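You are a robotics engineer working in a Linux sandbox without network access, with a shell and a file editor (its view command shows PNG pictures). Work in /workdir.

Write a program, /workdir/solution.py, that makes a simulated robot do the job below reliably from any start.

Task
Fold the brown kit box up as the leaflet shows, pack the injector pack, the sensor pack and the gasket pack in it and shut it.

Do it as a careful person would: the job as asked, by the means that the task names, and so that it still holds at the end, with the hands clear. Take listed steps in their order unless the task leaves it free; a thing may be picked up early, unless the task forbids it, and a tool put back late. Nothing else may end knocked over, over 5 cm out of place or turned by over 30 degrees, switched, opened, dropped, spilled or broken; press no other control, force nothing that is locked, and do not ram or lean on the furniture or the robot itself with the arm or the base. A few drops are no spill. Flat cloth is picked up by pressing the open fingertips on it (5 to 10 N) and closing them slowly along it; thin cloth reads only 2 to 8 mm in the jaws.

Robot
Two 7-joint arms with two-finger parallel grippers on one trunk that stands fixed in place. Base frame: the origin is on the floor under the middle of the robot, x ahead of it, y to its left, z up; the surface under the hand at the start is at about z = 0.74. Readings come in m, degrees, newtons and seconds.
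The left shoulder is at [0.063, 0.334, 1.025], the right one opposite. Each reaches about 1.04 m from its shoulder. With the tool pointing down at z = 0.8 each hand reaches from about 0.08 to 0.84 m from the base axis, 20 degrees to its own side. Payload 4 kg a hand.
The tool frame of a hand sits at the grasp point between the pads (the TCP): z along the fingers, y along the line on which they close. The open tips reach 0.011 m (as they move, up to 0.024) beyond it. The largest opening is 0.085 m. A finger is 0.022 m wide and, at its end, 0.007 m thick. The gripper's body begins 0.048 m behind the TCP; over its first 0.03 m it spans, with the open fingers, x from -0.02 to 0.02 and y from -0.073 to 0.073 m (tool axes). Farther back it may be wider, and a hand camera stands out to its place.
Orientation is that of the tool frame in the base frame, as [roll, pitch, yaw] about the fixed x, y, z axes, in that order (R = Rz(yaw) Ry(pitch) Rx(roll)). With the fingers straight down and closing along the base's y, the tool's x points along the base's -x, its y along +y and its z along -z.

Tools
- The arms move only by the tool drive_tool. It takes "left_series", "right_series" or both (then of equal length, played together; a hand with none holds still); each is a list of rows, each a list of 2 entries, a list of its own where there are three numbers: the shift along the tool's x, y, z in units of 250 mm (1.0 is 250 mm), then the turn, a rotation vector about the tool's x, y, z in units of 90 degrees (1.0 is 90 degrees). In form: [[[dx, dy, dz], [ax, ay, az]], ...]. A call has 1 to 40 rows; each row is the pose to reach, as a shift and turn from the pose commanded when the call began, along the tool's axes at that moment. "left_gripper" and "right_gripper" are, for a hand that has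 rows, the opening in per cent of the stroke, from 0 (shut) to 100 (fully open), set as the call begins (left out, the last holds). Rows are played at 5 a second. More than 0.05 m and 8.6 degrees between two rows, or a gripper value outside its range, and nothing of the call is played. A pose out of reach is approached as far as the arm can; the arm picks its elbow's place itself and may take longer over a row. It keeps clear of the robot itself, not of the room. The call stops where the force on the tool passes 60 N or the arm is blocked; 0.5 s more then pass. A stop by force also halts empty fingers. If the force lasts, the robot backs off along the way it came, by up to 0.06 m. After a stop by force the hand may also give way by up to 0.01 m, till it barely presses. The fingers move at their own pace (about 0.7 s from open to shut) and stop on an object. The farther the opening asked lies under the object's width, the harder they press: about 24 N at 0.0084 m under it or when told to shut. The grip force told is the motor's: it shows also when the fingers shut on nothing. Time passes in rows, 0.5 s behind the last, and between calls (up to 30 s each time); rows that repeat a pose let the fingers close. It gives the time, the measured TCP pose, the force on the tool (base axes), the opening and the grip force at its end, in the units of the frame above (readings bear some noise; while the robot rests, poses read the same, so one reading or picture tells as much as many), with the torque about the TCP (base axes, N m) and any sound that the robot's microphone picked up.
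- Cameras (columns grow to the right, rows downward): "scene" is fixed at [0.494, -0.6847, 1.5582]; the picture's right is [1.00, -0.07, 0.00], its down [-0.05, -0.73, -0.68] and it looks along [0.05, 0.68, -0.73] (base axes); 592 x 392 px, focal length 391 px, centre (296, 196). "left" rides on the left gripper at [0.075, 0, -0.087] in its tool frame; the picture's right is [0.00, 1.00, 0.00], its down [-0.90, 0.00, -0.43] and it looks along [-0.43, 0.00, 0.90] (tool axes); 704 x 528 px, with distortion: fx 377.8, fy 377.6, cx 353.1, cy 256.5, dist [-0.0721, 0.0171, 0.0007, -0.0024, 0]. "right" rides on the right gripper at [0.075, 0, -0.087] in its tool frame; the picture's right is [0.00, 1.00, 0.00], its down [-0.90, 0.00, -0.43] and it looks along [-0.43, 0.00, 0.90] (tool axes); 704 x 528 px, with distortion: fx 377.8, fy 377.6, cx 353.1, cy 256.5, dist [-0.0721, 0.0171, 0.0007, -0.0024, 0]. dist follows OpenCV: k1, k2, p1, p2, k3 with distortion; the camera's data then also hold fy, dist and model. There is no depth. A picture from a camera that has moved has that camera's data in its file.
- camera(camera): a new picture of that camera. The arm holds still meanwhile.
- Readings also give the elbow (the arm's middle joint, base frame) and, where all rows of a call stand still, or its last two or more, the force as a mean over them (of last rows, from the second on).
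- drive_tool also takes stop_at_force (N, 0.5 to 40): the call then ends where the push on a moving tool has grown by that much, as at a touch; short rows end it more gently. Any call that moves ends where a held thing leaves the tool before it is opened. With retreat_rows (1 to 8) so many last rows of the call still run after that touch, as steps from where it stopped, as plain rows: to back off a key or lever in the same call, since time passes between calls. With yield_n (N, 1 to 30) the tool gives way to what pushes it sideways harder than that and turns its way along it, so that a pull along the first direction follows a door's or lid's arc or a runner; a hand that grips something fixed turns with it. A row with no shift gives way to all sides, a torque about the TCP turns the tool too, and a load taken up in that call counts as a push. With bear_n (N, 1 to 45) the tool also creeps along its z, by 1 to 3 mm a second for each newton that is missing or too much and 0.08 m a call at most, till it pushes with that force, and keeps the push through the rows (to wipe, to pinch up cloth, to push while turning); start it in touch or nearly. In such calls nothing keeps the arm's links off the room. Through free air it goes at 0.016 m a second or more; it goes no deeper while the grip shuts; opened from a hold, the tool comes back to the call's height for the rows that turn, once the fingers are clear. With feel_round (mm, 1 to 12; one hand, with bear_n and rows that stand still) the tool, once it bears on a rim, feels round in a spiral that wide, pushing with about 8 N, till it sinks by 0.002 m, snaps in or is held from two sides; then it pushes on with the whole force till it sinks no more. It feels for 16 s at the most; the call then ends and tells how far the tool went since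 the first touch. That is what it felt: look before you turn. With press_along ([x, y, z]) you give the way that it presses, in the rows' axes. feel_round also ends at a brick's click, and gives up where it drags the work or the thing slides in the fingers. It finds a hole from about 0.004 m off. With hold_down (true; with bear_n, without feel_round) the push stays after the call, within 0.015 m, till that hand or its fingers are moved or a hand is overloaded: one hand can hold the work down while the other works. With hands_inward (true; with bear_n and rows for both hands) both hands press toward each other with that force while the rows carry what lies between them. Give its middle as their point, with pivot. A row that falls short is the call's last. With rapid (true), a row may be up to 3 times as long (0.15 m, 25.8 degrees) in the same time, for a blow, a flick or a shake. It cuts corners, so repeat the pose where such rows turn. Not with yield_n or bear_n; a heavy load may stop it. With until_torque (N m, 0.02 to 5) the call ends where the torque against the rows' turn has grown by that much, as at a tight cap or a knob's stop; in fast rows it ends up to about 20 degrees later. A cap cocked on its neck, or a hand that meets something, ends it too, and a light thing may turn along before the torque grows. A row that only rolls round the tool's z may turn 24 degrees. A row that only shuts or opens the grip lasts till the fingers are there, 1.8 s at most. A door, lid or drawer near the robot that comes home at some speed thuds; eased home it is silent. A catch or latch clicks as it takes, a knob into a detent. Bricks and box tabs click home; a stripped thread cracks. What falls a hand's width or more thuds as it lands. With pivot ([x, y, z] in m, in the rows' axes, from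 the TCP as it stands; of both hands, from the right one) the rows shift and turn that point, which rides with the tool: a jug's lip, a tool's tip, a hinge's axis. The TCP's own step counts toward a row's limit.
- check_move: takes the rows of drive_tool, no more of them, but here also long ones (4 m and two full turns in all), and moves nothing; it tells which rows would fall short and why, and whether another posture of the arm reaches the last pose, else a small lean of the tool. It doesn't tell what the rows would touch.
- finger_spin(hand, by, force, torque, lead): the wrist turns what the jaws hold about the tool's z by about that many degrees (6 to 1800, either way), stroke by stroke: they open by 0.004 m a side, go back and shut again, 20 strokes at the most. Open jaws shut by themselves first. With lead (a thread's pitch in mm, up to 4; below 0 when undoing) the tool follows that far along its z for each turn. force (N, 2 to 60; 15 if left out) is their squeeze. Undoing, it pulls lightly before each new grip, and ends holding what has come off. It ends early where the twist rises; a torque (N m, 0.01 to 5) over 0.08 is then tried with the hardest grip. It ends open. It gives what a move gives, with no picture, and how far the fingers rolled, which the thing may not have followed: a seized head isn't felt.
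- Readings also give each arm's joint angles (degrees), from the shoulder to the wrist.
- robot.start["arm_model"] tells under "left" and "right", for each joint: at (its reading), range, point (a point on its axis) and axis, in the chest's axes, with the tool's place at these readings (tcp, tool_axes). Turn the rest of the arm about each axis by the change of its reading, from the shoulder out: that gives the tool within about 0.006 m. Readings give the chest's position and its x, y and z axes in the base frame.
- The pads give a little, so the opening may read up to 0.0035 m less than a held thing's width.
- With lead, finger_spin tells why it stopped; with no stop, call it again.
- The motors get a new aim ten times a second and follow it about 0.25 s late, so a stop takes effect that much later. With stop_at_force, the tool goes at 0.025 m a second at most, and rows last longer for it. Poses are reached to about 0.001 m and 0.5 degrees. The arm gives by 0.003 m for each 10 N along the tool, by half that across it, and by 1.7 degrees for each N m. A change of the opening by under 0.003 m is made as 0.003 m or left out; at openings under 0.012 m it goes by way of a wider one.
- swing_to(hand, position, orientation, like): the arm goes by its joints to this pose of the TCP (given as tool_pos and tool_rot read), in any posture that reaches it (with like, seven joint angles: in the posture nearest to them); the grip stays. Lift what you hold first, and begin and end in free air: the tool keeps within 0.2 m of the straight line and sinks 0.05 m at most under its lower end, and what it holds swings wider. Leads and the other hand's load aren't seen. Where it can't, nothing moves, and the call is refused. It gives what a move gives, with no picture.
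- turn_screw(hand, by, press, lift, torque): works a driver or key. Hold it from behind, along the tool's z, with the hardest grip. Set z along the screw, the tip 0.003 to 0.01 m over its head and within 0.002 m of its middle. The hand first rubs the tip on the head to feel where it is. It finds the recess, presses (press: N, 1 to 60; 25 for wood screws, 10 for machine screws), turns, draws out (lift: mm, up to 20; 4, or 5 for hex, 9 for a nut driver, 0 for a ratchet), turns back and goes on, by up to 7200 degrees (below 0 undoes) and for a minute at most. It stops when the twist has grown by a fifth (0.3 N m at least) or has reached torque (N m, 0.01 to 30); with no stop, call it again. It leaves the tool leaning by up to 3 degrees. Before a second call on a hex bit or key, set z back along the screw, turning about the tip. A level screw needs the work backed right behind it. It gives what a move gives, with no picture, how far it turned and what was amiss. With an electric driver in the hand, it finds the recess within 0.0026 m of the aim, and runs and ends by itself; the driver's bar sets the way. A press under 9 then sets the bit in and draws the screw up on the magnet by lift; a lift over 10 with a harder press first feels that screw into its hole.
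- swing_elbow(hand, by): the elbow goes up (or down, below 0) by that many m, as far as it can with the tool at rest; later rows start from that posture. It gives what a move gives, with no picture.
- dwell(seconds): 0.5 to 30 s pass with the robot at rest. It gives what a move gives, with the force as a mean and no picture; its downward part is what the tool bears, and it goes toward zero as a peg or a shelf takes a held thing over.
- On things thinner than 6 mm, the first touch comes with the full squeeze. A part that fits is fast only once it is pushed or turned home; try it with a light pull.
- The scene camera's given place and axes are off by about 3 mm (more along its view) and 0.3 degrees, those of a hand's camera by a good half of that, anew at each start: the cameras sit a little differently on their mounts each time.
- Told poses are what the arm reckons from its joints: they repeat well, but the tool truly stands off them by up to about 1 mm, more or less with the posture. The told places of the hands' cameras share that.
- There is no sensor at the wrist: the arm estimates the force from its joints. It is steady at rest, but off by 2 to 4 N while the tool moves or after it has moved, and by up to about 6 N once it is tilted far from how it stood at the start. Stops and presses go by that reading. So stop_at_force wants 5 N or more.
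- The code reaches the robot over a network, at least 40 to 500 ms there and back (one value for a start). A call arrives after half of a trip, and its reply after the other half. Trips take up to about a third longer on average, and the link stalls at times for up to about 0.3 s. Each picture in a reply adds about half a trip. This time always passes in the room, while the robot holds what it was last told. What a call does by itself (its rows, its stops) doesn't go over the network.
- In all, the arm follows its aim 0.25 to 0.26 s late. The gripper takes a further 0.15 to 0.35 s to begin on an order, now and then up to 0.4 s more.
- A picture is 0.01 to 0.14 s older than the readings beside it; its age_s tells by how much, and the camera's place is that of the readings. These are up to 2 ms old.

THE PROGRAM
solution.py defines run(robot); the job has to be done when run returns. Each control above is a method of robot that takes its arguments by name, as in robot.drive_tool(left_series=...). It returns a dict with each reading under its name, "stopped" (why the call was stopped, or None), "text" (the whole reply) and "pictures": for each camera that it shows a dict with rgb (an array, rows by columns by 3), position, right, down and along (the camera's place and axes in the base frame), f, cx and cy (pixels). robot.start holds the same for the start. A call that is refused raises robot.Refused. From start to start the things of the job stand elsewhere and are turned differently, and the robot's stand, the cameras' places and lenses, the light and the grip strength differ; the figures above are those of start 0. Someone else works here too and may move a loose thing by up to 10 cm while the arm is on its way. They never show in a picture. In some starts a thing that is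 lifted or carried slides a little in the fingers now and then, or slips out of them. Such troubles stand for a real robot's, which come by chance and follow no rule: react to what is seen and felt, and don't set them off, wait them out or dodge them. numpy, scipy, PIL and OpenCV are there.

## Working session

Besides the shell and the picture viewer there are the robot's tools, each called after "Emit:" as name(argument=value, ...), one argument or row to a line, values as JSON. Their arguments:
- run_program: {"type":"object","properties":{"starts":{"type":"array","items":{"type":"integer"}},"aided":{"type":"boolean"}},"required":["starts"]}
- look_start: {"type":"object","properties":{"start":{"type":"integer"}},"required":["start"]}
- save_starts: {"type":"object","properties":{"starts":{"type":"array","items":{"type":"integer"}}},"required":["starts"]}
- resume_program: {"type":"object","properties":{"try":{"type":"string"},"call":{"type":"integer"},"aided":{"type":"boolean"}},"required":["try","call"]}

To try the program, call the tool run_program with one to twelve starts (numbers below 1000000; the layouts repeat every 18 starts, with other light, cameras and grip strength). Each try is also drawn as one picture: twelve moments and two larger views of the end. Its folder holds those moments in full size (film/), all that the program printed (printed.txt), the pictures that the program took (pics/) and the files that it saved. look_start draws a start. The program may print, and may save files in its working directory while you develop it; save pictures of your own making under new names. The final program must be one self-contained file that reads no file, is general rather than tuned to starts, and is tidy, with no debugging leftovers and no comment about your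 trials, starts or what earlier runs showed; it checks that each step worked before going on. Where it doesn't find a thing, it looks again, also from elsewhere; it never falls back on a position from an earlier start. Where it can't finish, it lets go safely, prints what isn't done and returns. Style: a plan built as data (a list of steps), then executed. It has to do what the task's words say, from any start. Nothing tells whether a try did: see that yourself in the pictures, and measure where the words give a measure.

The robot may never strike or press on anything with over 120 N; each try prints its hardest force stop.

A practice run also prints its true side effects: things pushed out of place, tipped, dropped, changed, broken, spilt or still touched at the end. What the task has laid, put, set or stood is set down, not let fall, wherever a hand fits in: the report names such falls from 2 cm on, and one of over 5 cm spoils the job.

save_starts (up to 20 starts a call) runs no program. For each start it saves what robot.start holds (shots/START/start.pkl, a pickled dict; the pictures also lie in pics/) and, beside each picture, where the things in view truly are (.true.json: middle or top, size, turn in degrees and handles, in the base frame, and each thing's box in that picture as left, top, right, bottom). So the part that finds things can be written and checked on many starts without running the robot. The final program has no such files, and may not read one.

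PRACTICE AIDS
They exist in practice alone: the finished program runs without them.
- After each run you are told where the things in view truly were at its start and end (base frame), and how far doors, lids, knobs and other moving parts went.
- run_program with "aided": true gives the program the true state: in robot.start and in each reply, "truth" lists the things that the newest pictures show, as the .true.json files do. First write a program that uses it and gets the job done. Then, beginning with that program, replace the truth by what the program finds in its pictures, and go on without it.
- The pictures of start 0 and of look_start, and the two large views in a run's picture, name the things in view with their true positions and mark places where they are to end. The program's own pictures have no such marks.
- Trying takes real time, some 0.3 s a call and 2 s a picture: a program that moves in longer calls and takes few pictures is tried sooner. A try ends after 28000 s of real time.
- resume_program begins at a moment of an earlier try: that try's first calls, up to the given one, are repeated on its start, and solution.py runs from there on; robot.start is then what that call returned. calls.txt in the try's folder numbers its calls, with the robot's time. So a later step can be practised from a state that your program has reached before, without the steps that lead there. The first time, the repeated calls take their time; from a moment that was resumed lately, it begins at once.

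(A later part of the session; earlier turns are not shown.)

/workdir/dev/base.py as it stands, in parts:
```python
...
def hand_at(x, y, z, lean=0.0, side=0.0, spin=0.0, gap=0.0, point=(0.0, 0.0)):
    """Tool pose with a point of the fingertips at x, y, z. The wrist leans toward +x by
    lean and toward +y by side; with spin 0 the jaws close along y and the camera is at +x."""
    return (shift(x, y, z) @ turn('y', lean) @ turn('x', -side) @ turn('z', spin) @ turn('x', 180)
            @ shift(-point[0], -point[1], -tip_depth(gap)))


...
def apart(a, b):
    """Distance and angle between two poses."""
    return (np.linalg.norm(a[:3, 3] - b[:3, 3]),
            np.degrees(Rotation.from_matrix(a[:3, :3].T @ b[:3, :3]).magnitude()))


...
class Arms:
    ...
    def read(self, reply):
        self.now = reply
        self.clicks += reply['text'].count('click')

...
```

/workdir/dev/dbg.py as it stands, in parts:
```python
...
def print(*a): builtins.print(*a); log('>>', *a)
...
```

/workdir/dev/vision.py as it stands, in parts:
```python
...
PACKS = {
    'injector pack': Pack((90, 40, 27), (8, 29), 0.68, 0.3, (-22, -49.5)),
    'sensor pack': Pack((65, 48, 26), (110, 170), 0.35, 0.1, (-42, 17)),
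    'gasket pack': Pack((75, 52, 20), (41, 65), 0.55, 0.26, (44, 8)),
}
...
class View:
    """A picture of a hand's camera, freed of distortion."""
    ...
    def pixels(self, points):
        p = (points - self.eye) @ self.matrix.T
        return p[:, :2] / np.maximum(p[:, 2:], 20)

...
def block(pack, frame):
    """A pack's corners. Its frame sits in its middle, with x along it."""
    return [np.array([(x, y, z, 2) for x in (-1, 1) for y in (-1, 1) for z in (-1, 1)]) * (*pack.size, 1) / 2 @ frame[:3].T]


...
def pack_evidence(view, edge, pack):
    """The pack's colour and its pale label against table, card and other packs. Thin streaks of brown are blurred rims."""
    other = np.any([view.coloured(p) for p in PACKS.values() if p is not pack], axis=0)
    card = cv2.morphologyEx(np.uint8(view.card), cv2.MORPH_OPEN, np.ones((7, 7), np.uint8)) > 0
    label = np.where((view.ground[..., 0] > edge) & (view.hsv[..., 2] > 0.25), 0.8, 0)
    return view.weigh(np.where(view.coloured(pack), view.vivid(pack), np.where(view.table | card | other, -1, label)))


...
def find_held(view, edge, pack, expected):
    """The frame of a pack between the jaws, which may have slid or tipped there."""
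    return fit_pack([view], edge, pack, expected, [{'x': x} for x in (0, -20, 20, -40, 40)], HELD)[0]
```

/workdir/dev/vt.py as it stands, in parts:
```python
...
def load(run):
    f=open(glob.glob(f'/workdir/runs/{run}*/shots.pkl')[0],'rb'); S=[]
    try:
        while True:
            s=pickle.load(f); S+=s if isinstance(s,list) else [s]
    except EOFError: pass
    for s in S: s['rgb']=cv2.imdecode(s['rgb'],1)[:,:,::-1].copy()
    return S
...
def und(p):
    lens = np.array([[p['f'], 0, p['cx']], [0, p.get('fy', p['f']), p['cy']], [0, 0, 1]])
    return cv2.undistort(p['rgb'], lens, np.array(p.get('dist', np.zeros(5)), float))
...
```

Emit:
run_program(
  starts=[108,109,110,111,112,113,114,115,116],
  aided=false,
)

```text
start 108: the program ran to its end; ended at 734 s after 310 calls; force stops 0; side effects: none; picture: runs/062_start108/film.png
truly, at the start (base frame, m): brown kit box middle [0.599, 0.087, 0.741], turned 169.0 degrees; injector pack middle [0.742, 0.354, 0.753], turned 3.0 degrees; brown kit box inside top [0.599, 0.085, 0.743], turned 169.0 degrees; sensor pack middle [0.564, 0.455, 0.753], turned 111.0 degrees; gasket pack middle [0.533, -0.337, 0.75], turned -41.0 degrees; brown kit box lid middle [0.558, -0.131, 0.741], turned to 0.0 degrees (shut 90.0, open 0.0); brown kit box back wall middle [0.578, -0.025, 0.741], turned to -0.0 degrees (shut 90.0, open 0.0); brown kit box right lid wing middle [0.442, -0.112, 0.741], turned to 0.0 degrees (shut 90.0, open 0.0); brown kit box right back ear middle [0.453, 0.0, 0.741], turned to 0.0 degrees (shut 90.0, open 0.0); brown kit box lid flap middle [0.539, -0.232, 0.741], turned to 0.0 degrees (shut 90.0, open 0.0); brown kit box left lid wing middle [0.673, -0.156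, 0.741], turned to 0.0 degrees (shut 90.0, open 0.0); brown kit box left back ear middle [0.704, -0.048, 0.741], turned to 0.0 degrees (shut 90.0, open 0.0); brown kit box right side middle [0.474, 0.111, 0.741], turned to 0.0 degrees (shut 90.0, open 0.0); brown kit box right front ear middle [0.495, 0.221, 0.741], turned to -0.0 degrees (shut 90.0, open 0.0); brown kit box inner wall middle [0.632, 0.256, 0.741], turned to -0.0 degrees (shut 90.0, open 0.0); brown kit box left side middle [0.725, 0.062, 0.741], turned to 0.0 degrees (shut 90.0, open 0.0)
truly, at the end (base frame, m): brown kit box middle [0.532, 0.055, 0.741], turned 179.0 degrees; brown kit box wall top middle [0.533, 0.139, 0.795], turned to 86.7 degrees (shut 90.0, open 0.0); brown kit box back wall middle [0.531, -0.032, 0.768], turned to 87.6 degrees (shut 90.0, open 0.0); brown kit box left back ear middle [0.603, -0.029, 0.768], turned to 89.5 degrees (shut 90.0, open 0.0); brown kit box lid flap middle [0.533, 0.13, 0.772], turned to 87.1 degrees (shut 90.0, open 0.0); brown kit box front wall middle [0.533, 0.142, 0.768], turned to 89.5 degrees (shut 90.0, open 0.0); brown kit box inner wall middle [0.533, 0.135, 0.769], turned to 92.5 degrees (shut 90.0, open 0.0); brown kit box lid middle [0.532, 0.048, 0.794], turned to 92.6 degrees (shut 90.0, open 0.0); brown kit box left front ear middle [0.605, 0.138, 0.768], turned to 89.6 degrees (shut 90.0, open 0.0); brown kit box left lid wing middle [0.627, 0.05, 0.774], turned to 94.3 degrees (shut 90.0, open 0.0); brown kit box left side middle [0.634, 0.054, 0.768], turned to 89.3 degrees (shut 90.0, open 0.0); brown kit box right lid wing middle [0.436, 0.053, 0.774], turned to 94.4 degrees (shut 90.0, open 0.0); brown kit box right side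 middle [0.43, 0.056, 0.768], turned to 89.7 degrees (shut 90.0, open 0.0); kit box leaflet middle [0.908, 0.022, 0.873], turned -78.0 degrees
truly, parts that move: brown kit box lid turns from 90 (shut) to 0 (open) degrees: 0 at the start, -2.1 to 92.6 on the way, 92.6 at the end; brown kit box back wall turns from 90 (shut) to 0 (open) degrees: -0 at the start, -0.1 to 90.5 on the way, 87.6 at the end; brown kit box right lid wing turns from 90 (shut) to 0 (open) degrees: 0 at the start, 0 to 165.1 on the way, 94.4 at the end; brown kit box right back ear turns from 90 (shut) to 0 (open) degrees: 0 at the start, -56.8 to 152.4 on the way, 89.5 at the end; brown kit box lid flap turns from 90 (shut) to 0 (open) degrees: 0 at the start, 0 to 112 on the way, 87.1 at the end; brown kit box left lid wing turns from 90 (shut) to 0 (open) degrees: 0 at the start, 0 to 164.8 on the way, 94.3 at the end; brown kit box left back ear turns from 90 (shut) to 0 (open) degrees: 0 at the start, -37.6 to 153 on the way, 89.5 at the end; brown kit box right side turns from 90 (shut) to 0 (open) degrees: 0 at the start, 0 to 154.3 on the way, 89.7 at the end
pack the injector pack: stopped in row 5 (left hand): the held thing left the tool; the commanded pose is now the measured one
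The box is folded, packed and shut.

start 109: the program ran to its end; ended at 610 s after 263 calls; force stops 0; side effects: none; picture: runs/062_start109/film.png
truly, at the start (base frame, m): brown kit box middle [0.553, 0.173, 0.741], turned 179.0 degrees; injector pack middle [0.643, 0.427, 0.753], turned 21.0 degrees; brown kit box inside top [0.553, 0.172, 0.743], turned 179.0 degrees; sensor pack middle [0.45, 0.482, 0.753], turned 43.0 degrees; gasket pack middle [0.441, -0.297, 0.75], turned -51.0 degrees; brown kit box inner wall middle [0.555, 0.346, 0.741], turned to -0.0 degrees (shut 90.0, open 0.0); brown kit box wall top middle [0.555, 0.316, 0.741], turned to -0.0 degrees (shut 90.0, open 0.0); brown kit box right lid wing middle [0.433, -0.05, 0.741], turned to 0.0 degrees (shut 90.0, open 0.0); brown kit box front wall middle [0.555, 0.287, 0.741], turned to -0.0 degrees (shut 90.0, open 0.0); brown kit box right back ear middle [0.424, 0.062, 0.741], turned to 0.0 degrees (shut 90.0, open 0.0); brown kit box right front ear middle [0.427, 0.287, 0.741], turned to -0.0 degrees (shut 90.0, open 0.0); brown kit box lid middle [0.551, -0.048, 0.741], turned to 0.0 degrees (shut 90.0, open 0.0); brown kit box left front ear middle [0.683, 0.284, 0.741], turned to -0.0 degrees (shut 90.0, open 0.0); brown kit box lid flap middle [0.549, -0.151, 0.741], turned to 0.0 degrees (shut 90.0, open 0.0); brown kit box back wall middle [0.552, 0.06, 0.741], turned to -0.0 degrees (shut 90.0, open 0.0); brown kit box right side middle [0.425, 0.175, 0.741], turned to 0.0 degrees (shut 90.0, open 0.0)
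truly, at the end (base frame, m): brown kit box middle [0.484, 0.064, 0.741], turned 180.0 degrees; brown kit box wall top middle [0.484, 0.147, 0.795], turned to 86.8 degrees (shut 90.0, open 0.0); brown kit box back wall middle [0.484, -0.024, 0.768], turned to 87.7 degrees (shut 90.0, open 0.0); brown kit box left back ear middle [0.556, -0.02, 0.768], turned to 89.5 degrees (shut 90.0, open 0.0); brown kit box lid flap middle [0.484, 0.139, 0.77], turned to 86.7 degrees (shut 90.0, open 0.0); brown kit box front wall middle [0.484, 0.151, 0.768], turned to 89.5 degrees (shut 90.0, open 0.0); brown kit box inner wall middle [0.484, 0.144, 0.769], turned to 92.4 degrees (shut 90.0, open 0.0); brown kit box lid middle [0.484, 0.057, 0.793], turned to 93.1 degrees (shut 90.0, open 0.0); brown kit box left front ear middle [0.557, 0.147, 0.768], turned to 89.6 degrees (shut 90.0, open 0.0); brown kit box left lid wing middle [0.58, 0.06, 0.773], turned to 94.4 degrees (shut 90.0, open 0.0); brown kit box left side middle [0.586, 0.064, 0.768], turned to 89.6 degrees (shut 90.0, open 0.0); brown kit box right lid wing middle [0.389, 0.06, 0.773], turned to 94.9 degrees (shut 90.0, open 0.0); brown kit box right side middle [0.382, 0.064, 0.768], turned to 89.6 degrees (shut 90.0, open 0.0)
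truly, parts that move: brown kit box inner wall turns from 90 (shut) to 0 (open) degrees: -0 at the start, -0 to 108.6 on the way, 92.4 at the end; brown kit box wall top turns from 90 (shut) to 0 (open) degrees: -0 at the start, -0 to 98.5 on the way, 86.8 at the end; brown kit box right lid wing turns from 90 (shut) to 0 (open) degrees: 0 at the start, 0 to 166.4 on the way, 94.9 at the end; brown kit box front wall turns from 90 (shut) to 0 (open) degrees: -0 at the start, -0 to 90.6 on the way, 89.5 at the end; brown kit box right back ear turns from 90 (shut) to 0 (open) degrees: 0 at the start, -45.9 to 152 on the way, 89.5 at the end; brown kit box right front ear turns from 90 (shut) to 0 (open) degrees: -0 at the start, -46 to 149.7 on the way, 89.6 at the end; brown kit box lid turns from 90 (shut) to 0 (open) degrees: 0 at the start, -2.2 to 93.1 on the way, 93.1 at the end; brown kit box left front ear turns from 90 (shut) to 0 (open) degrees: -0 at the start, -46.2 to 150.2 on the way, 89.6 at the end
The box is folded, packed and shut.

start 110: the program ran to its end; ended at 686 s after 278 calls; force stops 0; side effects: none; picture: runs/062_start110/film.png
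truly, at the start (base frame, m): brown kit box middle [0.482, -0.012, 0.741], turned 172.0 degrees; injector pack middle [0.635, 0.38, 0.753], turned -179.0 degrees; brown kit box inside top [0.482, -0.014, 0.743], turned 172.0 degrees; sensor pack middle [0.482, 0.262, 0.753], turned -149.0 degrees; gasket pack middle [0.682, -0.446, 0.75], turned -115.0 degrees; brown kit box lid middle [0.453, -0.231, 0.741], turned to 0.0 degrees (shut 90.0, open 0.0); brown kit box back wall middle [0.468, -0.124, 0.741], turned to -0.0 degrees (shut 90.0, open 0.0); brown kit box left lid wing middle [0.569, -0.25, 0.741], turned to 0.0 degrees (shut 90.0, open 0.0); brown kit box left back ear middle [0.595, -0.14, 0.741], turned to 0.0 degrees (shut 90.0, open 0.0); brown kit box inner wall middle [0.505, 0.159, 0.741], turned to -0.0 degrees (shut 90.0, open 0.0); brown kit box lid flap middle [0.44, -0.334, 0.741], turned to 0.0 degrees (shut 90.0, open 0.0); brown kit box wall top middle [0.501, 0.13, 0.741], turned to -0.0 degrees (shut 90.0, open 0.0); brown kit box right lid wing middle [0.336, -0.219, 0.741], turned to 0.0 degrees (shut 90.0, open 0.0); brown kit box front wall middle [0.497, 0.1, 0.741], turned to -0.0 degrees (shut 90.0, open 0.0); brown kit box right back ear middle [0.341, -0.107, 0.741], turned to 0.0 degrees (shut 90.0, open 0.0); brown kit box left side middle [0.61, -0.029, 0.741], turned to 0.0 degrees (shut 90.0, open 0.0)
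truly, at the end (base frame, m): brown kit box middle [0.479, 0.072, 0.741], turned -180.0 degrees; brown kit box wall top middle [0.479, 0.156, 0.795], turned to 87.0 degrees (shut 90.0, open 0.0); brown kit box back wall middle [0.48, -0.016, 0.768], turned to 87.7 degrees (shut 90.0, open 0.0); brown kit box lid flap middle [0.479, 0.147, 0.771], turned to 87.1 degrees (shut 90.0, open 0.0); brown kit box left back ear middle [0.552, -0.011, 0.768], turned to 89.5 degrees (shut 90.0, open 0.0); brown kit box front wall middle [0.479, 0.159, 0.768], turned to 89.5 degrees (shut 90.0, open 0.0); brown kit box inner wall middle [0.479, 0.152, 0.769], turned to 92.2 degrees (shut 90.0, open 0.0); brown kit box lid middle [0.479, 0.065, 0.794], turned to 92.7 degrees (shut 90.0, open 0.0); brown kit box left front ear middle [0.552, 0.155, 0.768], turned to 89.6 degrees (shut 90.0, open 0.0); brown kit box left lid wing middle [0.575, 0.068, 0.773], turned to 94.9 degrees (shut 90.0, open 0.0); brown kit box left side middle [0.581, 0.072, 0.768], turned to 89.7 degrees (shut 90.0, open 0.0); brown kit box right lid wing middle [0.385, 0.068, 0.773], turned to 97.9 degrees (shut 90.0, open 0.0); brown kit box right side middle [0.378, 0.072, 0.768], turned to 89.9 degrees (shut 90.0, open 0.0); kit box leaflet middle [0.846, 0.066, 0.873], turned -95.0 degrees
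truly, parts that move: brown kit box lid turns from 90 (shut) to 0 (open) degrees: 0 at the start, -2.1 to 92.7 on the way, 92.7 at the end; brown kit box back wall turns from 90 (shut) to 0 (open) degrees: -0 at the start, -0 to 90.5 on the way, 87.7 at the end; brown kit box left lid wing turns from 90 (shut) to 0 (open) degrees: 0 at the start, 0 to 165.7 on the way, 94.9 at the end; brown kit box left back ear turns from 90 (shut) to 0 (open) degrees: 0 at the start, -47.7 to 151.7 on the way, 89.5 at the end; brown kit box inner wall turns from 90 (shut) to 0 (open) degrees: -0 at the start, -0 to 109.9 on the way, 92.2 at the end; brown kit box lid flap turns from 90 (shut) to 0 (open) degrees: 0 at the start, 0 to 109 on the way, 87.1 at the end; brown kit box wall top turns from 90 (shut) to 0 (open) degrees: -0 at the start, -0 to 98.4 on the way, 87 at the end; brown kit box right lid wing turns from 90 (shut) to 0 (open) degrees: 0 at the start, 0 to 170.8 on the way, 97.9 at the end
The box is folded, packed and shut.

start 111: the program ran to its end; ended at 713 s after 301 calls; force stops 0; side effects: none; picture: runs/062_start111/film.png
truly, at the start (base frame, m): brown kit box middle [0.572, 0.078, 0.741], turned 178.0 degrees; injector pack middle [0.804, 0.256, 0.753], turned 174.0 degrees; brown kit box inside top [0.572, 0.077, 0.743], turned 178.0 degrees; sensor pack middle [0.506, 0.35, 0.753], turned 143.0 degrees; gasket pack middle [0.504, -0.47, 0.75], turned 150.0 degrees; brown kit box inner wall middle [0.578, 0.251, 0.741], turned to -0.0 degrees (shut 90.0, open 0.0); brown kit box wall top middle [0.577, 0.221, 0.741], turned to -0.0 degrees (shut 90.0, open 0.0); brown kit box front wall middle [0.576, 0.192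, 0.741], turned to -0.0 degrees (shut 90.0, open 0.0); brown kit box right front ear middle [0.448, 0.195, 0.741], turned to -0.0 degrees (shut 90.0, open 0.0); brown kit box lid middle [0.565, -0.143, 0.741], turned to 0.0 degrees (shut 90.0, open 0.0); brown kit box left front ear middle [0.704, 0.187, 0.741], turned to -0.0 degrees (shut 90.0, open 0.0); brown kit box right lid wing middle [0.447, -0.142, 0.741], turned to 0.0 degrees (shut 90.0, open 0.0); brown kit box lid flap middle [0.562, -0.246, 0.741], turned to 0.0 degrees (shut 90.0, open 0.0); brown kit box back wall middle [0.568, -0.035, 0.741], turned to -0.0 degrees (shut 90.0, open 0.0); brown kit box right side middle [0.444, 0.083, 0.741], turned to 0.0 degrees (shut 90.0, open 0.0); brown kit box right back ear middle [0.441, -0.03, 0.741], turned to 0.0 degrees (shut 90.0, open 0.0)
truly, at the end (base frame, m): brown kit box middle [0.535, 0.059, 0.741], turned -179.0 degrees; brown kit box wall top middle [0.534, 0.143, 0.795], turned to 86.6 degrees (shut 90.0, open 0.0); brown kit box back wall middle [0.537, -0.028, 0.768], turned to 87.7 degrees (shut 90.0, open 0.0); brown kit box lid flap middle [0.535, 0.134, 0.77], turned to 86.8 degrees (shut 90.0, open 0.0); brown kit box front wall middle [0.534, 0.146, 0.768], turned to 89.5 degrees (shut 90.0, open 0.0); brown kit box inner wall middle [0.534, 0.139, 0.769], turned to 92.6 degrees (shut 90.0, open 0.0); brown kit box left back ear middle [0.609, -0.023, 0.768], turned to 89.5 degrees (shut 90.0, open 0.0); brown kit box lid middle [0.536, 0.052, 0.794], turned to 93.0 degrees (shut 90.0, open 0.0); brown kit box left front ear middle [0.607, 0.144, 0.768], turned to 89.6 degrees (shut 90.0, open 0.0); brown kit box left lid wing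 middle [0.631, 0.057, 0.773], turned to 93.9 degrees (shut 90.0, open 0.0); brown kit box left side middle [0.637, 0.061, 0.768], turned to 89.8 degrees (shut 90.0, open 0.0); brown kit box right lid wing middle [0.441, 0.054, 0.773], turned to 95.9 degrees (shut 90.0, open 0.0); brown kit box right side middle [0.434, 0.058, 0.768], turned to 89.4 degrees (shut 90.0, open 0.0); kit box leaflet middle [0.941, -0.068, 0.873], turned -81.0 degrees
truly, parts that move: brown kit box inner wall turns from 90 (shut) to 0 (open) degrees: -0 at the start, -0 to 109.9 on the way, 92.6 at the end; brown kit box wall top turns from 90 (shut) to 0 (open) degrees: -0 at the start, -0 to 98.4 on the way, 86.6 at the end; brown kit box front wall turns from 90 (shut) to 0 (open) degrees: -0 at the start, -0 to 90.6 on the way, 89.5 at the end; brown kit box right front ear turns from 90 (shut) to 0 (open) degrees: -0 at the start, -27.9 to 151.6 on the way, 89.6 at the end; brown kit box lid turns from 90 (shut) to 0 (open) degrees: 0 at the start, -2.1 to 93 on the way, 93 at the end; brown kit box left front ear turns from 90 (shut) to 0 (open) degrees: -0 at the start, -46.1 to 151.7 on the way, 89.6 at the end; brown kit box right lid wing turns from 90 (shut) to 0 (open) degrees: 0 at the start, 0 to 167.4 on the way, 95.9 at the end; brown kit box lid flap turns from 90 (shut) to 0 (open) degrees: 0 at the start, 0 to 111 on the way, 86.8 at the end
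pack the gasket pack: stopped in row 20 (right hand): the held thing left the tool; the commanded pose is now the measured one
The box is folded, packed and shut.

start 112: the program ran to its end; ended at 783 s after 304 calls; force stops 0; side effects: none; picture: runs/062_start112/film.png
truly, at the start (base frame, m): brown kit box middle [0.49, 0.054, 0.741], turned -171.0 degrees; injector pack middle [0.664, 0.347, 0.753], turned -114.0 degrees; brown kit box inside top [0.491, 0.052, 0.743], turned -171.0 degrees; sensor pack middle [0.432, 0.339, 0.753], turned -147.0 degrees; gasket pack middle [0.506, -0.424, 0.75], turned -170.0 degrees; brown kit box inner wall middle [0.465, 0.224, 0.741], turned to -0.0 degrees (shut 90.0, open 0.0); brown kit box wall top middle [0.469, 0.195, 0.741], turned to -0.0 degrees (shut 90.0, open 0.0); brown kit box front wall middle [0.474, 0.166, 0.741], turned to -0.0 degrees (shut 90.0, open 0.0); brown kit box left front ear middle [0.6, 0.184, 0.741], turned to -0.0 degrees (shut 90.0, open 0.0); brown kit box right front ear middle [0.347, 0.146, 0.741], turned to -0.0 degrees (shut 90.0, open 0.0); brown kit box back wall middle [0.507, -0.058, 0.741], turned to -0.0 degrees (shut 90.0, open 0.0); brown kit box right back ear middle [0.38, -0.077, 0.741], turned to 0.0 degrees (shut 90.0, open 0.0); brown kit box lid middle [0.523, -0.165, 0.741], turned to 0.0 degrees (shut 90.0, open 0.0); brown kit box right lid wing middle [0.407, -0.186, 0.741], turned to 0.0 degrees (shut 90.0, open 0.0); brown kit box left side middle [0.617, 0.073, 0.741], turned to 0.0 degrees (shut 90.0, open 0.0); brown kit box right side middle [0.364, 0.035, 0.741], turned to 0.0 degrees (shut 90.0, open 0.0)
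truly, at the end (base frame, m): brown kit box middle [0.435, 0.07, 0.741], turned -180.0 degrees; injector pack middle [0.413, 0.022, 0.756], turned 180.0 degrees; brown kit box inside top [0.435, 0.069, 0.743], turned -180.0 degrees; sensor pack middle [0.513, 0.446, 0.753], turned 180.0 degrees; gasket pack middle [0.506, -0.424, 0.75], turned -170.0 degrees; brown kit box lid flap middle [0.435, -0.203, 0.872], turned to 60.4 degrees (shut 90.0, open 0.0); brown kit box lid middle [0.435, -0.132, 0.81], turned to -1.3 degrees (shut 90.0, open 0.0); brown kit box left lid wing middle [0.53, -0.125, 0.829], turned to 96.0 degrees (shut 90.0, open 0.0); brown kit box right lid wing middle [0.341, -0.125, 0.829], turned to 96.3 degrees (shut 90.0, open 0.0); brown kit box wall top middle [0.435, 0.154, 0.795], turned to 88.5 degrees (shut 90.0, open 0.0); brown kit box front wall middle [0.435, 0.157, 0.768], turned to 89.5 degrees (shut 90.0, open 0.0); brown kit box inner wall middle [0.435, 0.15, 0.769], turned to 90.7 degrees (shut 90.0, open 0.0); brown kit box back wall middle [0.435, -0.039, 0.755], turned to 31.2 degrees (shut 90.0, open 0.0)
truly, parts that move: brown kit box inner wall turns from 90 (shut) to 0 (open) degrees: -0 at the start, -0 to 108.8 on the way, 90.7 at the end; brown kit box wall top turns from 90 (shut) to 0 (open) degrees: -0 at the start, -0 to 98.5 on the way, 88.5 at the end; brown kit box front wall turns from 90 (shut) to 0 (open) degrees: -0 at the start, -0 to 90.6 on the way, 89.5 at the end; brown kit box left front ear turns from 90 (shut) to 0 (open) degrees: -0 at the start, -45.6 to 152.6 on the way, 89.6 at the end; brown kit box right front ear turns from 90 (shut) to 0 (open) degrees: -0 at the start, -60.8 to 151.7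 on the way, 89.6 at the end; brown kit box back wall turns from 90 (shut) to 0 (open) degrees: -0 at the start, -0.1 to 90.5 on the way, 31.2 at the end; brown kit box right back ear turns from 90 (shut) to 0 (open) degrees: 0 at the start, -60.7 to 150.5 on the way, 86.3 at the end; brown kit box lid turns from 90 (shut) to 0 (open) degrees: 0 at the start, -1.9 to 6.3 on the way, -1.3 at the end
pack the sensor pack: the sensor pack did not get to its place
pack the sensor pack: the sensor pack did not get to its place
pack the sensor pack: the sensor pack did not get to its place
pack the sensor pack: the sensor pack did not get to its place
pack the sensor pack: the sensor pack did not get to its place
Stopped (pack the sensor pack). Not done: pack the sensor pack; pack the gasket pack; shut the lid

start 113: the program ran to its end; ended at 703 s after 312 calls; force stops 0; side effects: none; picture: runs/062_start113/film.png
truly, at the start (base frame, m): brown kit box middle [0.507, 0.19, 0.741], turned 157.0 degrees; injector pack middle [0.786, 0.464, 0.753], turned 29.0 degrees; brown kit box inside top [0.507, 0.188, 0.743], turned 157.0 degrees; sensor pack middle [0.483, 0.517, 0.753], turned 86.0 degrees; gasket pack middle [0.55, -0.204, 0.75], turned -3.0 degrees; brown kit box lid middle [0.422, -0.015, 0.741], turned to -0.0 degrees (shut 90.0, open 0.0); brown kit box right lid wing middle [0.312, 0.028, 0.741], turned to 0.0 degrees (shut 90.0, open 0.0); brown kit box lid flap middle [0.382, -0.11, 0.741], turned to 0.0 degrees (shut 90.0, open 0.0); brown kit box back wall middle [0.464, 0.085, 0.741], turned to -0.0 degrees (shut 90.0, open 0.0); brown kit box right back ear middle [0.346, 0.135, 0.741], turned to 0.0 degrees (shut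 90.0, open 0.0); brown kit box left lid wing middle [0.53, -0.063, 0.741], turned to 0.0 degrees (shut 90.0, open 0.0); brown kit box inner wall middle [0.574, 0.349, 0.741], turned to -0.0 degrees (shut 90.0, open 0.0); brown kit box right front ear middle [0.432, 0.343, 0.741], turned to -0.0 degrees (shut 90.0, open 0.0); brown kit box left back ear middle [0.582, 0.037, 0.741], turned to 0.0 degrees (shut 90.0, open 0.0); brown kit box wall top middle [0.562, 0.322, 0.741], turned to -0.0 degrees (shut 90.0, open 0.0); brown kit box front wall middle [0.551, 0.294, 0.741], turned to -0.0 degrees (shut 90.0, open 0.0)
truly, at the end (base frame, m): brown kit box middle [0.484, 0.067, 0.741], turned 180.0 degrees; brown kit box wall top middle [0.484, 0.15, 0.795], turned to 87.0 degrees (shut 90.0, open 0.0); brown kit box back wall middle [0.484, -0.021, 0.768], turned to 87.7 degrees (shut 90.0, open 0.0); brown kit box left back ear middle [0.556, -0.017, 0.768], turned to 89.5 degrees (shut 90.0, open 0.0); brown kit box lid flap middle [0.484, 0.142, 0.771], turned to 86.8 degrees (shut 90.0, open 0.0); brown kit box front wall middle [0.484, 0.153, 0.768], turned to 89.5 degrees (shut 90.0, open 0.0); brown kit box inner wall middle [0.484, 0.146, 0.769], turned to 92.3 degrees (shut 90.0, open 0.0); brown kit box lid middle [0.484, 0.059, 0.794], turned to 93.0 degrees (shut 90.0, open 0.0); brown kit box left front ear middle [0.557, 0.15, 0.768], turned to 89.6 degrees (shut 90.0, open 0.0); brown kit box left lid wing middle [0.58, 0.063, 0.773], turned to 93.4 degrees (shut 90.0, open 0.0); brown kit box left side middle [0.586, 0.066, 0.768], turned to 89.4 degrees (shut 90.0, open 0.0); brown kit box right lid wing middle [0.389, 0.063, 0.773], turned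 to 95.8 degrees (shut 90.0, open 0.0); brown kit box right side middle [0.382, 0.067, 0.768], turned to 89.8 degrees (shut 90.0, open 0.0); kit box leaflet middle [0.843, -0.028, 0.873], turned -88.0 degrees
truly, parts that move: brown kit box lid turns from 90 (shut) to 0 (open) degrees: -0 at the start, -2.2 to 93 on the way, 93 at the end; brown kit box right lid wing turns from 90 (shut) to 0 (open) degrees: 0 at the start, 0 to 168.7 on the way, 95.8 at the end; brown kit box lid flap turns from 90 (shut) to 0 (open) degrees: 0 at the start, 0 to 110.7 on the way, 86.8 at the end; brown kit box back wall turns from 90 (shut) to 0 (open) degrees: -0 at the start, -0.1 to 90.5 on the way, 87.7 at the end; brown kit box right back ear turns from 90 (shut) to 0 (open) degrees: 0 at the start, -55.8 to 151.7 on the way, 89.5 at the end; brown kit box left lid wing turns from 90 (shut) to 0 (open) degrees: 0 at the start, 0 to 164 on the way, 93.4 at the end; brown kit box inner wall turns from 90 (shut) to 0 (open) degrees: -0 at the start, -0 to 110 on the way, 92.3 at the end; brown kit box right front ear turns from 90 (shut) to 0 (open) degrees: -0 at the start, -55.8 to 150.9 on the way, 89.6 at the end
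pack the sensor pack: the sensor pack did not get to its place
pack the sensor pack: the sensor pack did not get to its place
The box is folded, packed and shut.

start 114: the program ran to its end; ended at 641 s after 275 calls; force stops 0; side effects: none; picture: runs/062_start114/film.png
truly, at the start (base frame, m): brown kit box middle [0.467, 0.052, 0.741], turned 167.0 degrees; injector pack middle [0.553, 0.497, 0.753], turned -61.0 degrees; brown kit box inside top [0.467, 0.051, 0.743], turned 167.0 degrees; sensor pack middle [0.495, 0.363, 0.753], turned -49.0 degrees; gasket pack middle [0.685, -0.358, 0.75], turned -87.0 degrees; brown kit box right back ear middle [0.317, -0.028, 0.741], turned to 0.0 degrees (shut 90.0, open 0.0); brown kit box back wall middle [0.441, -0.058, 0.741], turned to -0.0 degrees (shut 90.0, open 0.0); brown kit box right lid wing middle [0.301, -0.139, 0.741], turned to 0.0 degrees (shut 90.0, open 0.0); brown kit box lid middle [0.416, -0.163, 0.741], turned to -0.0 degrees (shut 90.0, open 0.0); brown kit box right side middle [0.342, 0.082, 0.741], turned to 0.0 degrees (shut 90.0, open 0.0); brown kit box left back ear middle [0.566, -0.087, 0.741], turned to 0.0 degrees (shut 90.0, open 0.0); brown kit box left lid wing middle [0.53, -0.193, 0.741], turned to 0.0 degrees (shut 90.0, open 0.0); brown kit box lid flap middle [0.392, -0.264, 0.741], turned to 0.0 degrees (shut 90.0, open 0.0); brown kit box left side middle [0.592, 0.023, 0.741], turned to 0.0 degrees (shut 90.0, open 0.0); brown kit box inner wall middle [0.507, 0.22, 0.741], turned to -0.0 degrees (shut 90.0, open 0.0); brown kit box right front ear middle [0.368, 0.191, 0.741], turned to -0.0 degrees (shut 90.0, open 0.0)
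truly, at the end (base frame, m): brown kit box middle [0.432, 0.078, 0.741], turned 180.0 degrees; brown kit box wall top middle [0.432, 0.162, 0.795], turned to 88.1 degrees (shut 90.0, open 0.0); brown kit box back wall middle [0.431, -0.009, 0.768], turned to 87.6 degrees (shut 90.0, open 0.0); brown kit box lid flap middle [0.432, 0.154, 0.772], turned to 87.1 degrees (shut 90.0, open 0.0); brown kit box left back ear middle [0.503, -0.006, 0.768], turned to 89.5 degrees (shut 90.0, open 0.0); brown kit box front wall middle [0.432, 0.165, 0.768], turned to 89.5 degrees (shut 90.0, open 0.0); brown kit box inner wall middle [0.432, 0.158, 0.769], turned to 91.1 degrees (shut 90.0, open 0.0); brown kit box lid middle [0.432, 0.071, 0.794], turned to 92.6 degrees (shut 90.0, open 0.0); brown kit box left front ear middle [0.505, 0.161, 0.768], turned to 89.6 degrees (shut 90.0, open 0.0); brown kit box left lid wing middle [0.527, 0.074, 0.774], turned to 94.2 degrees (shut 90.0, open 0.0); brown kit box left side middle [0.533, 0.078, 0.768], turned to 89.3 degrees (shut 90.0, open 0.0); brown kit box right lid wing middle [0.337, 0.075, 0.774], turned to 95.9 degrees (shut 90.0, open 0.0); brown kit box right side middle [0.33, 0.079, 0.768], turned to 89.9 degrees (shut 90.0, open 0.0); kit box leaflet middle [0.778, 0.007, 0.873], turned -102.0 degrees
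truly, parts that move: brown kit box right back ear turns from 90 (shut) to 0 (open) degrees: 0 at the start, -63.9 to 150.9 on the way, 89.5 at the end; brown kit box back wall turns from 90 (shut) to 0 (open) degrees: -0 at the start, -0.2 to 90.5 on the way, 87.6 at the end; brown kit box right lid wing turns from 90 (shut) to 0 (open) degrees: 0 at the start, 0 to 167.9 on the way, 95.9 at the end; brown kit box lid turns from 90 (shut) to 0 (open) degrees: -0 at the start, -1.9 to 92.6 on the way, 92.6 at the end; brown kit box right side turns from 90 (shut) to 0 (open) degrees: 0 at the start, 0 to 156.5 on the way, 89.9 at the end; brown kit box left back ear turns from 90 (shut) to 0 (open) degrees: 0 at the start, -48.3 to 152.4 on the way, 89.5 at the end; brown kit box left lid wing turns from 90 (shut) to 0 (open) degrees: 0 at the start, 0 to 164.8 on the way, 94.2 at the end; brown kit box lid flap turns from 90 (shut) to 0 (open) degrees: 0 at the start, 0 to 112.2 on the way, 87.1 at the end
pack the sensor pack: stopped in row 10 (left hand): the held thing left the tool; the commanded pose is now the measured one
The box is folded, packed and shut.

start 115: the program ran to its end; ended at 946 s after 419 calls; force stops 0; side effects: none; picture: runs/062_start115/film.png
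truly, at the start (base frame, m): brown kit box middle [0.652, 0.139, 0.741], turned 155.0 degrees; injector pack middle [0.673, 0.398, 0.753], turned 2.0 degrees; brown kit box inside top [0.651, 0.138, 0.743], turned 155.0 degrees; sensor pack middle [0.688, 0.514, 0.753], turned 125.0 degrees; gasket pack middle [0.678, -0.451, 0.75], turned -79.0 degrees; brown kit box lid flap middle [0.515, -0.156, 0.741], turned to 0.0 degrees (shut 90.0, open 0.0); brown kit box lid middle [0.559, -0.062, 0.741], turned to 0.0 degrees (shut 90.0, open 0.0); brown kit box right lid wing middle [0.451, -0.015, 0.741], turned to 0.0 degrees (shut 90.0, open 0.0); brown kit box left lid wing middle [0.664, -0.114, 0.741], turned to 0.0 degrees (shut 90.0, open 0.0); brown kit box back wall middle [0.604, 0.036, 0.741], turned to -0.0 degrees (shut 90.0, open 0.0); brown kit box right front ear middle [0.583, 0.295, 0.741], turned to -0.0 degrees (shut 90.0, open 0.0); brown kit box right side middle [0.535, 0.193, 0.741], turned to 0.0 degrees (shut 90.0, open 0.0); brown kit box right back ear middle [0.488, 0.091, 0.741], turned to 0.0 degrees (shut 90.0, open 0.0); brown kit box left back ear middle [0.721, -0.017, 0.741], turned to 0.0 degrees (shut 90.0, open 0.0); brown kit box front wall middle [0.699, 0.242, 0.741], turned to -0.0 degrees (shut 90.0, open 0.0); brown kit box wall top middle [0.712, 0.269, 0.741], turned to -0.0 degrees (shut 90.0, open 0.0)
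truly, at the end (base frame, m): brown kit box middle [0.582, 0.039, 0.741], turned 180.0 degrees; injector pack middle [0.559, -0.009, 0.756], turned 0.0 degrees; brown kit box inside top [0.582, 0.037, 0.743], turned 180.0 degrees; sensor pack middle [0.54, 0.059, 0.756], turned -180.0 degrees; gasket pack middle [0.677, -0.453, 0.75], turned -78.0 degrees; brown kit box lid flap middle [0.581, -0.228, 0.882], turned to 58.3 degrees (shut 90.0, open 0.0); brown kit box left lid wing middle [0.676, -0.152, 0.834], turned to 95.1 degrees (shut 90.0, open 0.0); brown kit box wall top middle [0.582, 0.123, 0.795], turned to 85.6 degrees (shut 90.0, open 0.0); brown kit box lid middle [0.581, -0.16, 0.815], turned to -0.9 degrees (shut 90.0, open 0.0); brown kit box front wall middle [0.582, 0.126, 0.768], turned to 89.5 degrees (shut 90.0, open 0.0); brown kit box inner wall middle [0.582, 0.119, 0.769], turned to 93.6 degrees (shut 90.0, open 0.0); brown kit box right lid wing middle [0.486, -0.152, 0.834], turned to 95.3 degrees (shut 90.0, open 0.0); brown kit box left side middle [0.683, 0.039, 0.768], turned to 89.9 degrees (shut 90.0, open 0.0)
truly, parts that move: brown kit box lid flap turns from 90 (shut) to 0 (open) degrees: 0 at the start, 0 to 104.8 on the way, 58.3 at the end; brown kit box lid turns from 90 (shut) to 0 (open) degrees: 0 at the start, -1.9 to 9.8 on the way, -0.9 at the end; brown kit box right lid wing turns from 90 (shut) to 0 (open) degrees: 0 at the start, 0 to 166.2 on the way, 95.3 at the end; brown kit box left lid wing turns from 90 (shut) to 0 (open) degrees: 0 at the start, 0 to 166 on the way, 95.1 at the end; brown kit box back wall turns from 90 (shut) to 0 (open) degrees: -0 at the start, -0.1 to 90.5 on the way, 33.8 at the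 end; brown kit box right front ear turns from 90 (shut) to 0 (open) degrees: -0 at the start, -31.9 to 152.9 on the way, 89.6 at the end; brown kit box right side turns from 90 (shut) to 0 (open) degrees: 0 at the start, 0 to 147.8 on the way, 89.4 at the end; brown kit box right back ear turns from 90 (shut) to 0 (open) degrees: 0 at the start, -31.9 to 149.7 on the way, 85.5 at the end
fold the back wall up: not yet right: lid slope
pack the sensor pack: the sensor pack did not get to its place
pack the sensor pack: the sensor pack did not get to its place
pack the sensor pack: the sensor pack did not get to its place
pack the gasket pack: the gasket pack did not get to its place
pack the gasket pack: the gasket pack did not get to its place
pack the gasket pack: the gasket pack did not get to its place
pack the gasket pack: the gasket pack did not get to its place
pack the gasket pack: the gasket pack did not get to its place
Stopped (pack the gasket pack). Not done: pack the gasket pack; shut the lid

start 116: the program ran to its end; ended at 682 s after 277 calls; force stops 0; side effects: none; picture: runs/062_start116/film.png
truly, at the start (base frame, m): brown kit box middle [0.655, 0.025, 0.741], turned 168.0 degrees; injector pack middle [0.696, 0.293, 0.753], turned 118.0 degrees; brown kit box inside top [0.655, 0.024, 0.743], turned 168.0 degrees; sensor pack middle [0.503, 0.253, 0.753], turned 41.0 degrees; gasket pack middle [0.591, -0.417, 0.75], turned -17.0 degrees; brown kit box right front ear middle [0.554, 0.163, 0.741], turned to -0.0 degrees (shut 90.0, open 0.0); brown kit box right lid wing middle [0.493, -0.169, 0.741], turned to 0.0 degrees (shut 90.0, open 0.0); brown kit box right side middle [0.53, 0.053, 0.741], turned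 to 0.0 degrees (shut 90.0, open 0.0); brown kit box inner wall middle [0.692, 0.194, 0.741], turned to -0.0 degrees (shut 90.0, open 0.0); brown kit box wall top middle [0.686, 0.165, 0.741], turned to -0.0 degrees (shut 90.0, open 0.0); brown kit box right back ear middle [0.506, -0.057, 0.741], turned to 0.0 degrees (shut 90.0, open 0.0); brown kit box front wall middle [0.68, 0.136, 0.741], turned to -0.0 degrees (shut 90.0, open 0.0); brown kit box lid middle [0.608, -0.191, 0.741], turned to 0.0 degrees (shut 90.0, open 0.0); brown kit box lid flap middle [0.586, -0.292, 0.741], turned to 0.0 degrees (shut 90.0, open 0.0); brown kit box back wall middle [0.631, -0.085, 0.741], turned to -0.0 degrees (shut 90.0, open 0.0); brown kit box left front ear middle [0.805, 0.108, 0.741], turned to -0.0 degrees (shut 90.0, open 0.0)
truly, at the end (base frame, m): brown kit box middle [0.535, 0.053, 0.741], turned 180.0 degrees; brown kit box wall top middle [0.535, 0.136, 0.795], turned to 86.5 degrees (shut 90.0, open 0.0); brown kit box back wall middle [0.535, -0.035, 0.768], turned to 87.7 degrees (shut 90.0, open 0.0); brown kit box left back ear middle [0.607, -0.031, 0.768], turned to 89.5 degrees (shut 90.0, open 0.0); brown kit box lid flap middle [0.535, 0.128, 0.772], turned to 87.2 degrees (shut 90.0, open 0.0); brown kit box front wall middle [0.535, 0.14, 0.768], turned to 89.5 degrees (shut 90.0, open 0.0); brown kit box inner wall middle [0.535, 0.132, 0.769], turned to 92.8 degrees (shut 90.0, open 0.0); brown kit box lid middle [0.535, 0.046, 0.794], turned to 92.5 degrees (shut 90.0, open 0.0); brown kit box left front ear middle [0.608, 0.136, 0.768], turned to 89.6 degrees (shut 90.0, open 0.0); brown kit box left lid wing middle [0.63, 0.049, 0.774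], turned to 95.6 degrees (shut 90.0, open 0.0); brown kit box left side middle [0.637, 0.053, 0.768], turned to 89.7 degrees (shut 90.0, open 0.0); brown kit box right lid wing middle [0.441, 0.049, 0.774], turned to 97.1 degrees (shut 90.0, open 0.0); brown kit box right side middle [0.434, 0.053, 0.768], turned to 89.9 degrees (shut 90.0, open 0.0)
truly, parts that move: brown kit box right front ear turns from 90 (shut) to 0 (open) degrees: -0 at the start, -55.1 to 152 on the way, 89.6 at the end; brown kit box right lid wing turns from 90 (shut) to 0 (open) degrees: 0 at the start, 0 to 169.2 on the way, 97.1 at the end; brown kit box right side turns from 90 (shut) to 0 (open) degrees: 0 at the start, 0 to 153.8 on the way, 89.9 at the end; brown kit box inner wall turns from 90 (shut) to 0 (open) degrees: -0 at the start, -0 to 109.7 on the way, 92.8 at the end; brown kit box wall top turns from 90 (shut) to 0 (open) degrees: -0 at the start, -0 to 98.4 on the way, 86.5 at the end; brown kit box right back ear turns from 90 (shut) to 0 (open) degrees: 0 at the start, -55 to 151.6 on the way, 89.5 at the end; brown kit box front wall turns from 90 (shut) to 0 (open) degrees: -0 at the start, -0 to 90.5 on the way, 89.5 at the end; brown kit box lid turns from 90 (shut) to 0 (open) degrees: 0 at the start, -2.1 to 92.5 on the way, 92.5 at the end
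The box is folded, packed and shut.
```

```bash
cd /workdir; ls runs/062_start112/pics | grep png | tr '\n' ' '; echo; tail -32 runs/062_start112/calls.txt | tr '\n' ';'; echo; ls runs/062_start115/pics | grep png | tr '\n' ' '; echo; cat runs/062_start112/pics/$(ls runs/062_start112/pics | grep json | tail -1)
```

```text
000_left.png 000_right.png 000_scene.png 008_left.png 009_right.png 012_left.png 013_right.png 018_left.png 019_right.png 022_left.png 023_right.png 026_left.png 027_right.png 029_left.png 030_right.png 034_left.png 039_left.png 046_left.png 047_right.png 053_left.png 054_right.png 060_left.png 061_right.png 076_left.png 077_right.png 082_left.png 083_right.png 093_left.png 094_right.png 105_left.png 106_right.png 119_left.png 120_right.png 125_left.png 126_right.png 134_left.png 135_right.png 154_left.png 155_right.png 163_left.png 164_right.png 172_left.png 173_right.png 181_left.png 182_right.png 191_left.png 192_right.png 201_left.png 202_right.png 210_left.png 211_right.png 220_left.png 221_right.png 228_left.png 229_right.png 238_left.png 239_right.png 242_left.png 246_left.png 249_left.png 253_left.png 254_right.png 256_left.png 260_left.png 263_left.png 271_left.png 272_right.png 274_left.png 276_left.png 281_left.png 283_left.png 292_left.png 293_right.png 295_left.png 297_left.png 301_left.png 303_left.png 312_left.png 313_right.png 315_left.png 317_left.png 321_left.png 323_left.png 332_left.png 333_right.png 335_left.png 337_left.png 341_left.png 343_left.png 
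273 705.7 s drive_tool;274 706.1 s camera;275 715.0 s drive_tool;276 715.4 s camera;277 724.2 s drive_tool;278 727.0 s drive_tool;279 728.9 s drive_tool;280 730.8 s drive_tool;281 732.5 s drive_tool;282 733.5 s drive_tool;283 736.8 s drive_tool;284 737.1 s camera;285 737.7 s camera;286 741.9 s drive_tool;287 742.2 s camera;288 743.9 s drive_tool;289 744.2 s camera;290 746.8 s drive_tool;291 748.6 s drive_tool;292 751.0 s drive_tool;293 751.4 s camera;294 760.3 s drive_tool;295 760.7 s camera;296 769.4 s drive_tool;297 772.2 s drive_tool;298 774.1 s drive_tool;299 776.0 s drive_tool;300 777.7 s drive_tool;301 778.7 s drive_tool;302 780.5 s drive_tool;303 781.6 s drive_tool;304 782.6 s drive_tool;
000_left.png 000_right.png 000_scene.png 008_left.png 009_right.png 012_left.png 013_right.png 018_left.png 019_right.png 021_left.png 022_right.png 025_left.png 026_right.png 028_left.png 029_right.png 032_left.png 037_left.png 043_left.png 044_right.png 051_left.png 052_right.png 058_left.png 059_right.png 074_left.png 075_right.png 080_left.png 081_right.png 092_left.png 093_right.png 105_left.png 106_right.png 117_left.png 118_right.png 123_left.png 124_right.png 132_left.png 133_right.png 149_left.png 150_right.png 159_left.png 160_right.png 167_left.png 168_right.png 175_left.png 176_right.png 184_left.png 185_right.png 194_left.png 195_right.png 204_left.png 205_right.png 212_left.png 213_right.png 222_left.png 223_right.png 231_left.png 232_right.png 241_left.png 242_right.png 244_left.png 248_left.png 251_left.png 256_left.png 257_right.png 259_left.png 263_left.png 266_left.png 276_left.png 277_right.png 279_left.png 280_right.png 282_left.png 284_left.png 289_left.png 292_left.png 302_left.png 303_right.png 305_left.png 306_right.png 308_left.png 310_left.png 314_left.png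 317_left.png 327_left.png 328_right.png 331_left.png 332_right.png 334_left.png 336_left.png 340_left.png 344_left.png 348_left.png 349_right.png 353_right.png 357_right.png 359_right.png 368_left.png 369_right.png 373_left.png 374_right.png 376_right.png 378_right.png 382_right.png 385_right.png 393_left.png 394_right.png 398_left.png 399_right.png 401_right.png 403_right.png 407_right.png 410_right.png 418_left.png 419_right.png 423_left.png 424_right.png 426_right.png 428_right.png 432_right.png 435_right.png 443_left.png 444_right.png 448_left.png 449_right.png 451_right.png 453_right.png 457_right.png 460_right.png 
{"position": [0.4675, 0.0903, 0.9244], "right": [0.0008, -1.0, 0.0012], "down": [-0.9008, -0.0003, 0.4342], "along": [-0.4342, -0.0014, -0.9008], "f": 377.8, "cx": 353.1, "cy": 256.5, "fy": 377.6, "dist": [-0.0721, 0.0171, 0.0007, -0.0024, 0], "model": "radial", "age_s": 0.027}
```

```bash
cd /workdir; cat > /tmp/h.py <<'E'
exec(open('/workdir/dev/vt.py').read())
import json
def pic(run,name):
    d=glob.glob(f'/workdir/runs/{run}*')[0]+'/pics/'+name
    p=json.load(open(d+'.json')); p['rgb']=cv2.imread(d+'.png')[:,:,::-1].copy(); return p
def tool(p):
    # tool pose from the camera's
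    A=np.array([p['right'],p['down'],p['along']]); L=np.array([[0,1,0],[-0.9008,0,-0.4342],[-0.4342,0,0.9008]])
    m=np.eye(4); m[:3,:3]=A.T@L; m[:3,3]=np.multiply(p['position'],1000)-m[:3,:3]@[75,0,-87]; return m
def expected(p,P):
    top=P.size[2]/2; held=hand_at(0,0,max(7-top,top-17),gap=P.size[1]); return tool(p)@np.linalg.inv(held)
def show(p,P,edge,frames):
    v=View(p); im=und(p)[:,:,::-1].copy(); e=cv2.resize(pack_evidence(v,edge,P),im.shape[1::-1]); ev=cv2.cvtColor(np.uint8(127+127*e),cv2.COLOR_GRAY2BGR)
    for f,c in zip(frames,((0,255,0),(0,0,255))):
        for i in (im,ev): cv2.polylines(i,[cv2.convexHull(np.int32(v.pixels(block(P,f)[0])))],True,c,1)
    return np.vstack([im[60:460,120:590],ev[60:460,120:590]])
E
cat > /tmp/t.py <<'E'
exec(open('/tmp/h.py').read())
out=[]
for run,name,n,edge in (('062_start112','263_left','sensor pack',304),('062_start115','266_left','sensor pack',454),('062_start115','385_right','gasket pack',454)):
    p=pic(run,name); P=PACKS[n]; x=expected(p,P); f=find_held(View(p),edge,P,x); print((np.linalg.inv(x)@f)[:3,3],apart(x,f)); out.append(show(p,P,edge,[x,f]))
cv2.imwrite('/tmp/v.png',np.hstack(out))
E
python3 /tmp/t.py
```

```text
[0.  0.  4.4] (np.float64(4.400246685422148), np.float64(1.899999999999998))
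[12.  -0.3 22.5] (np.float64(25.501454624913215), np.float64(61.199999999999996))
[12.   1.8 25.4] (np.float64(28.14845772531602), np.float64(55.99999999999999))
```

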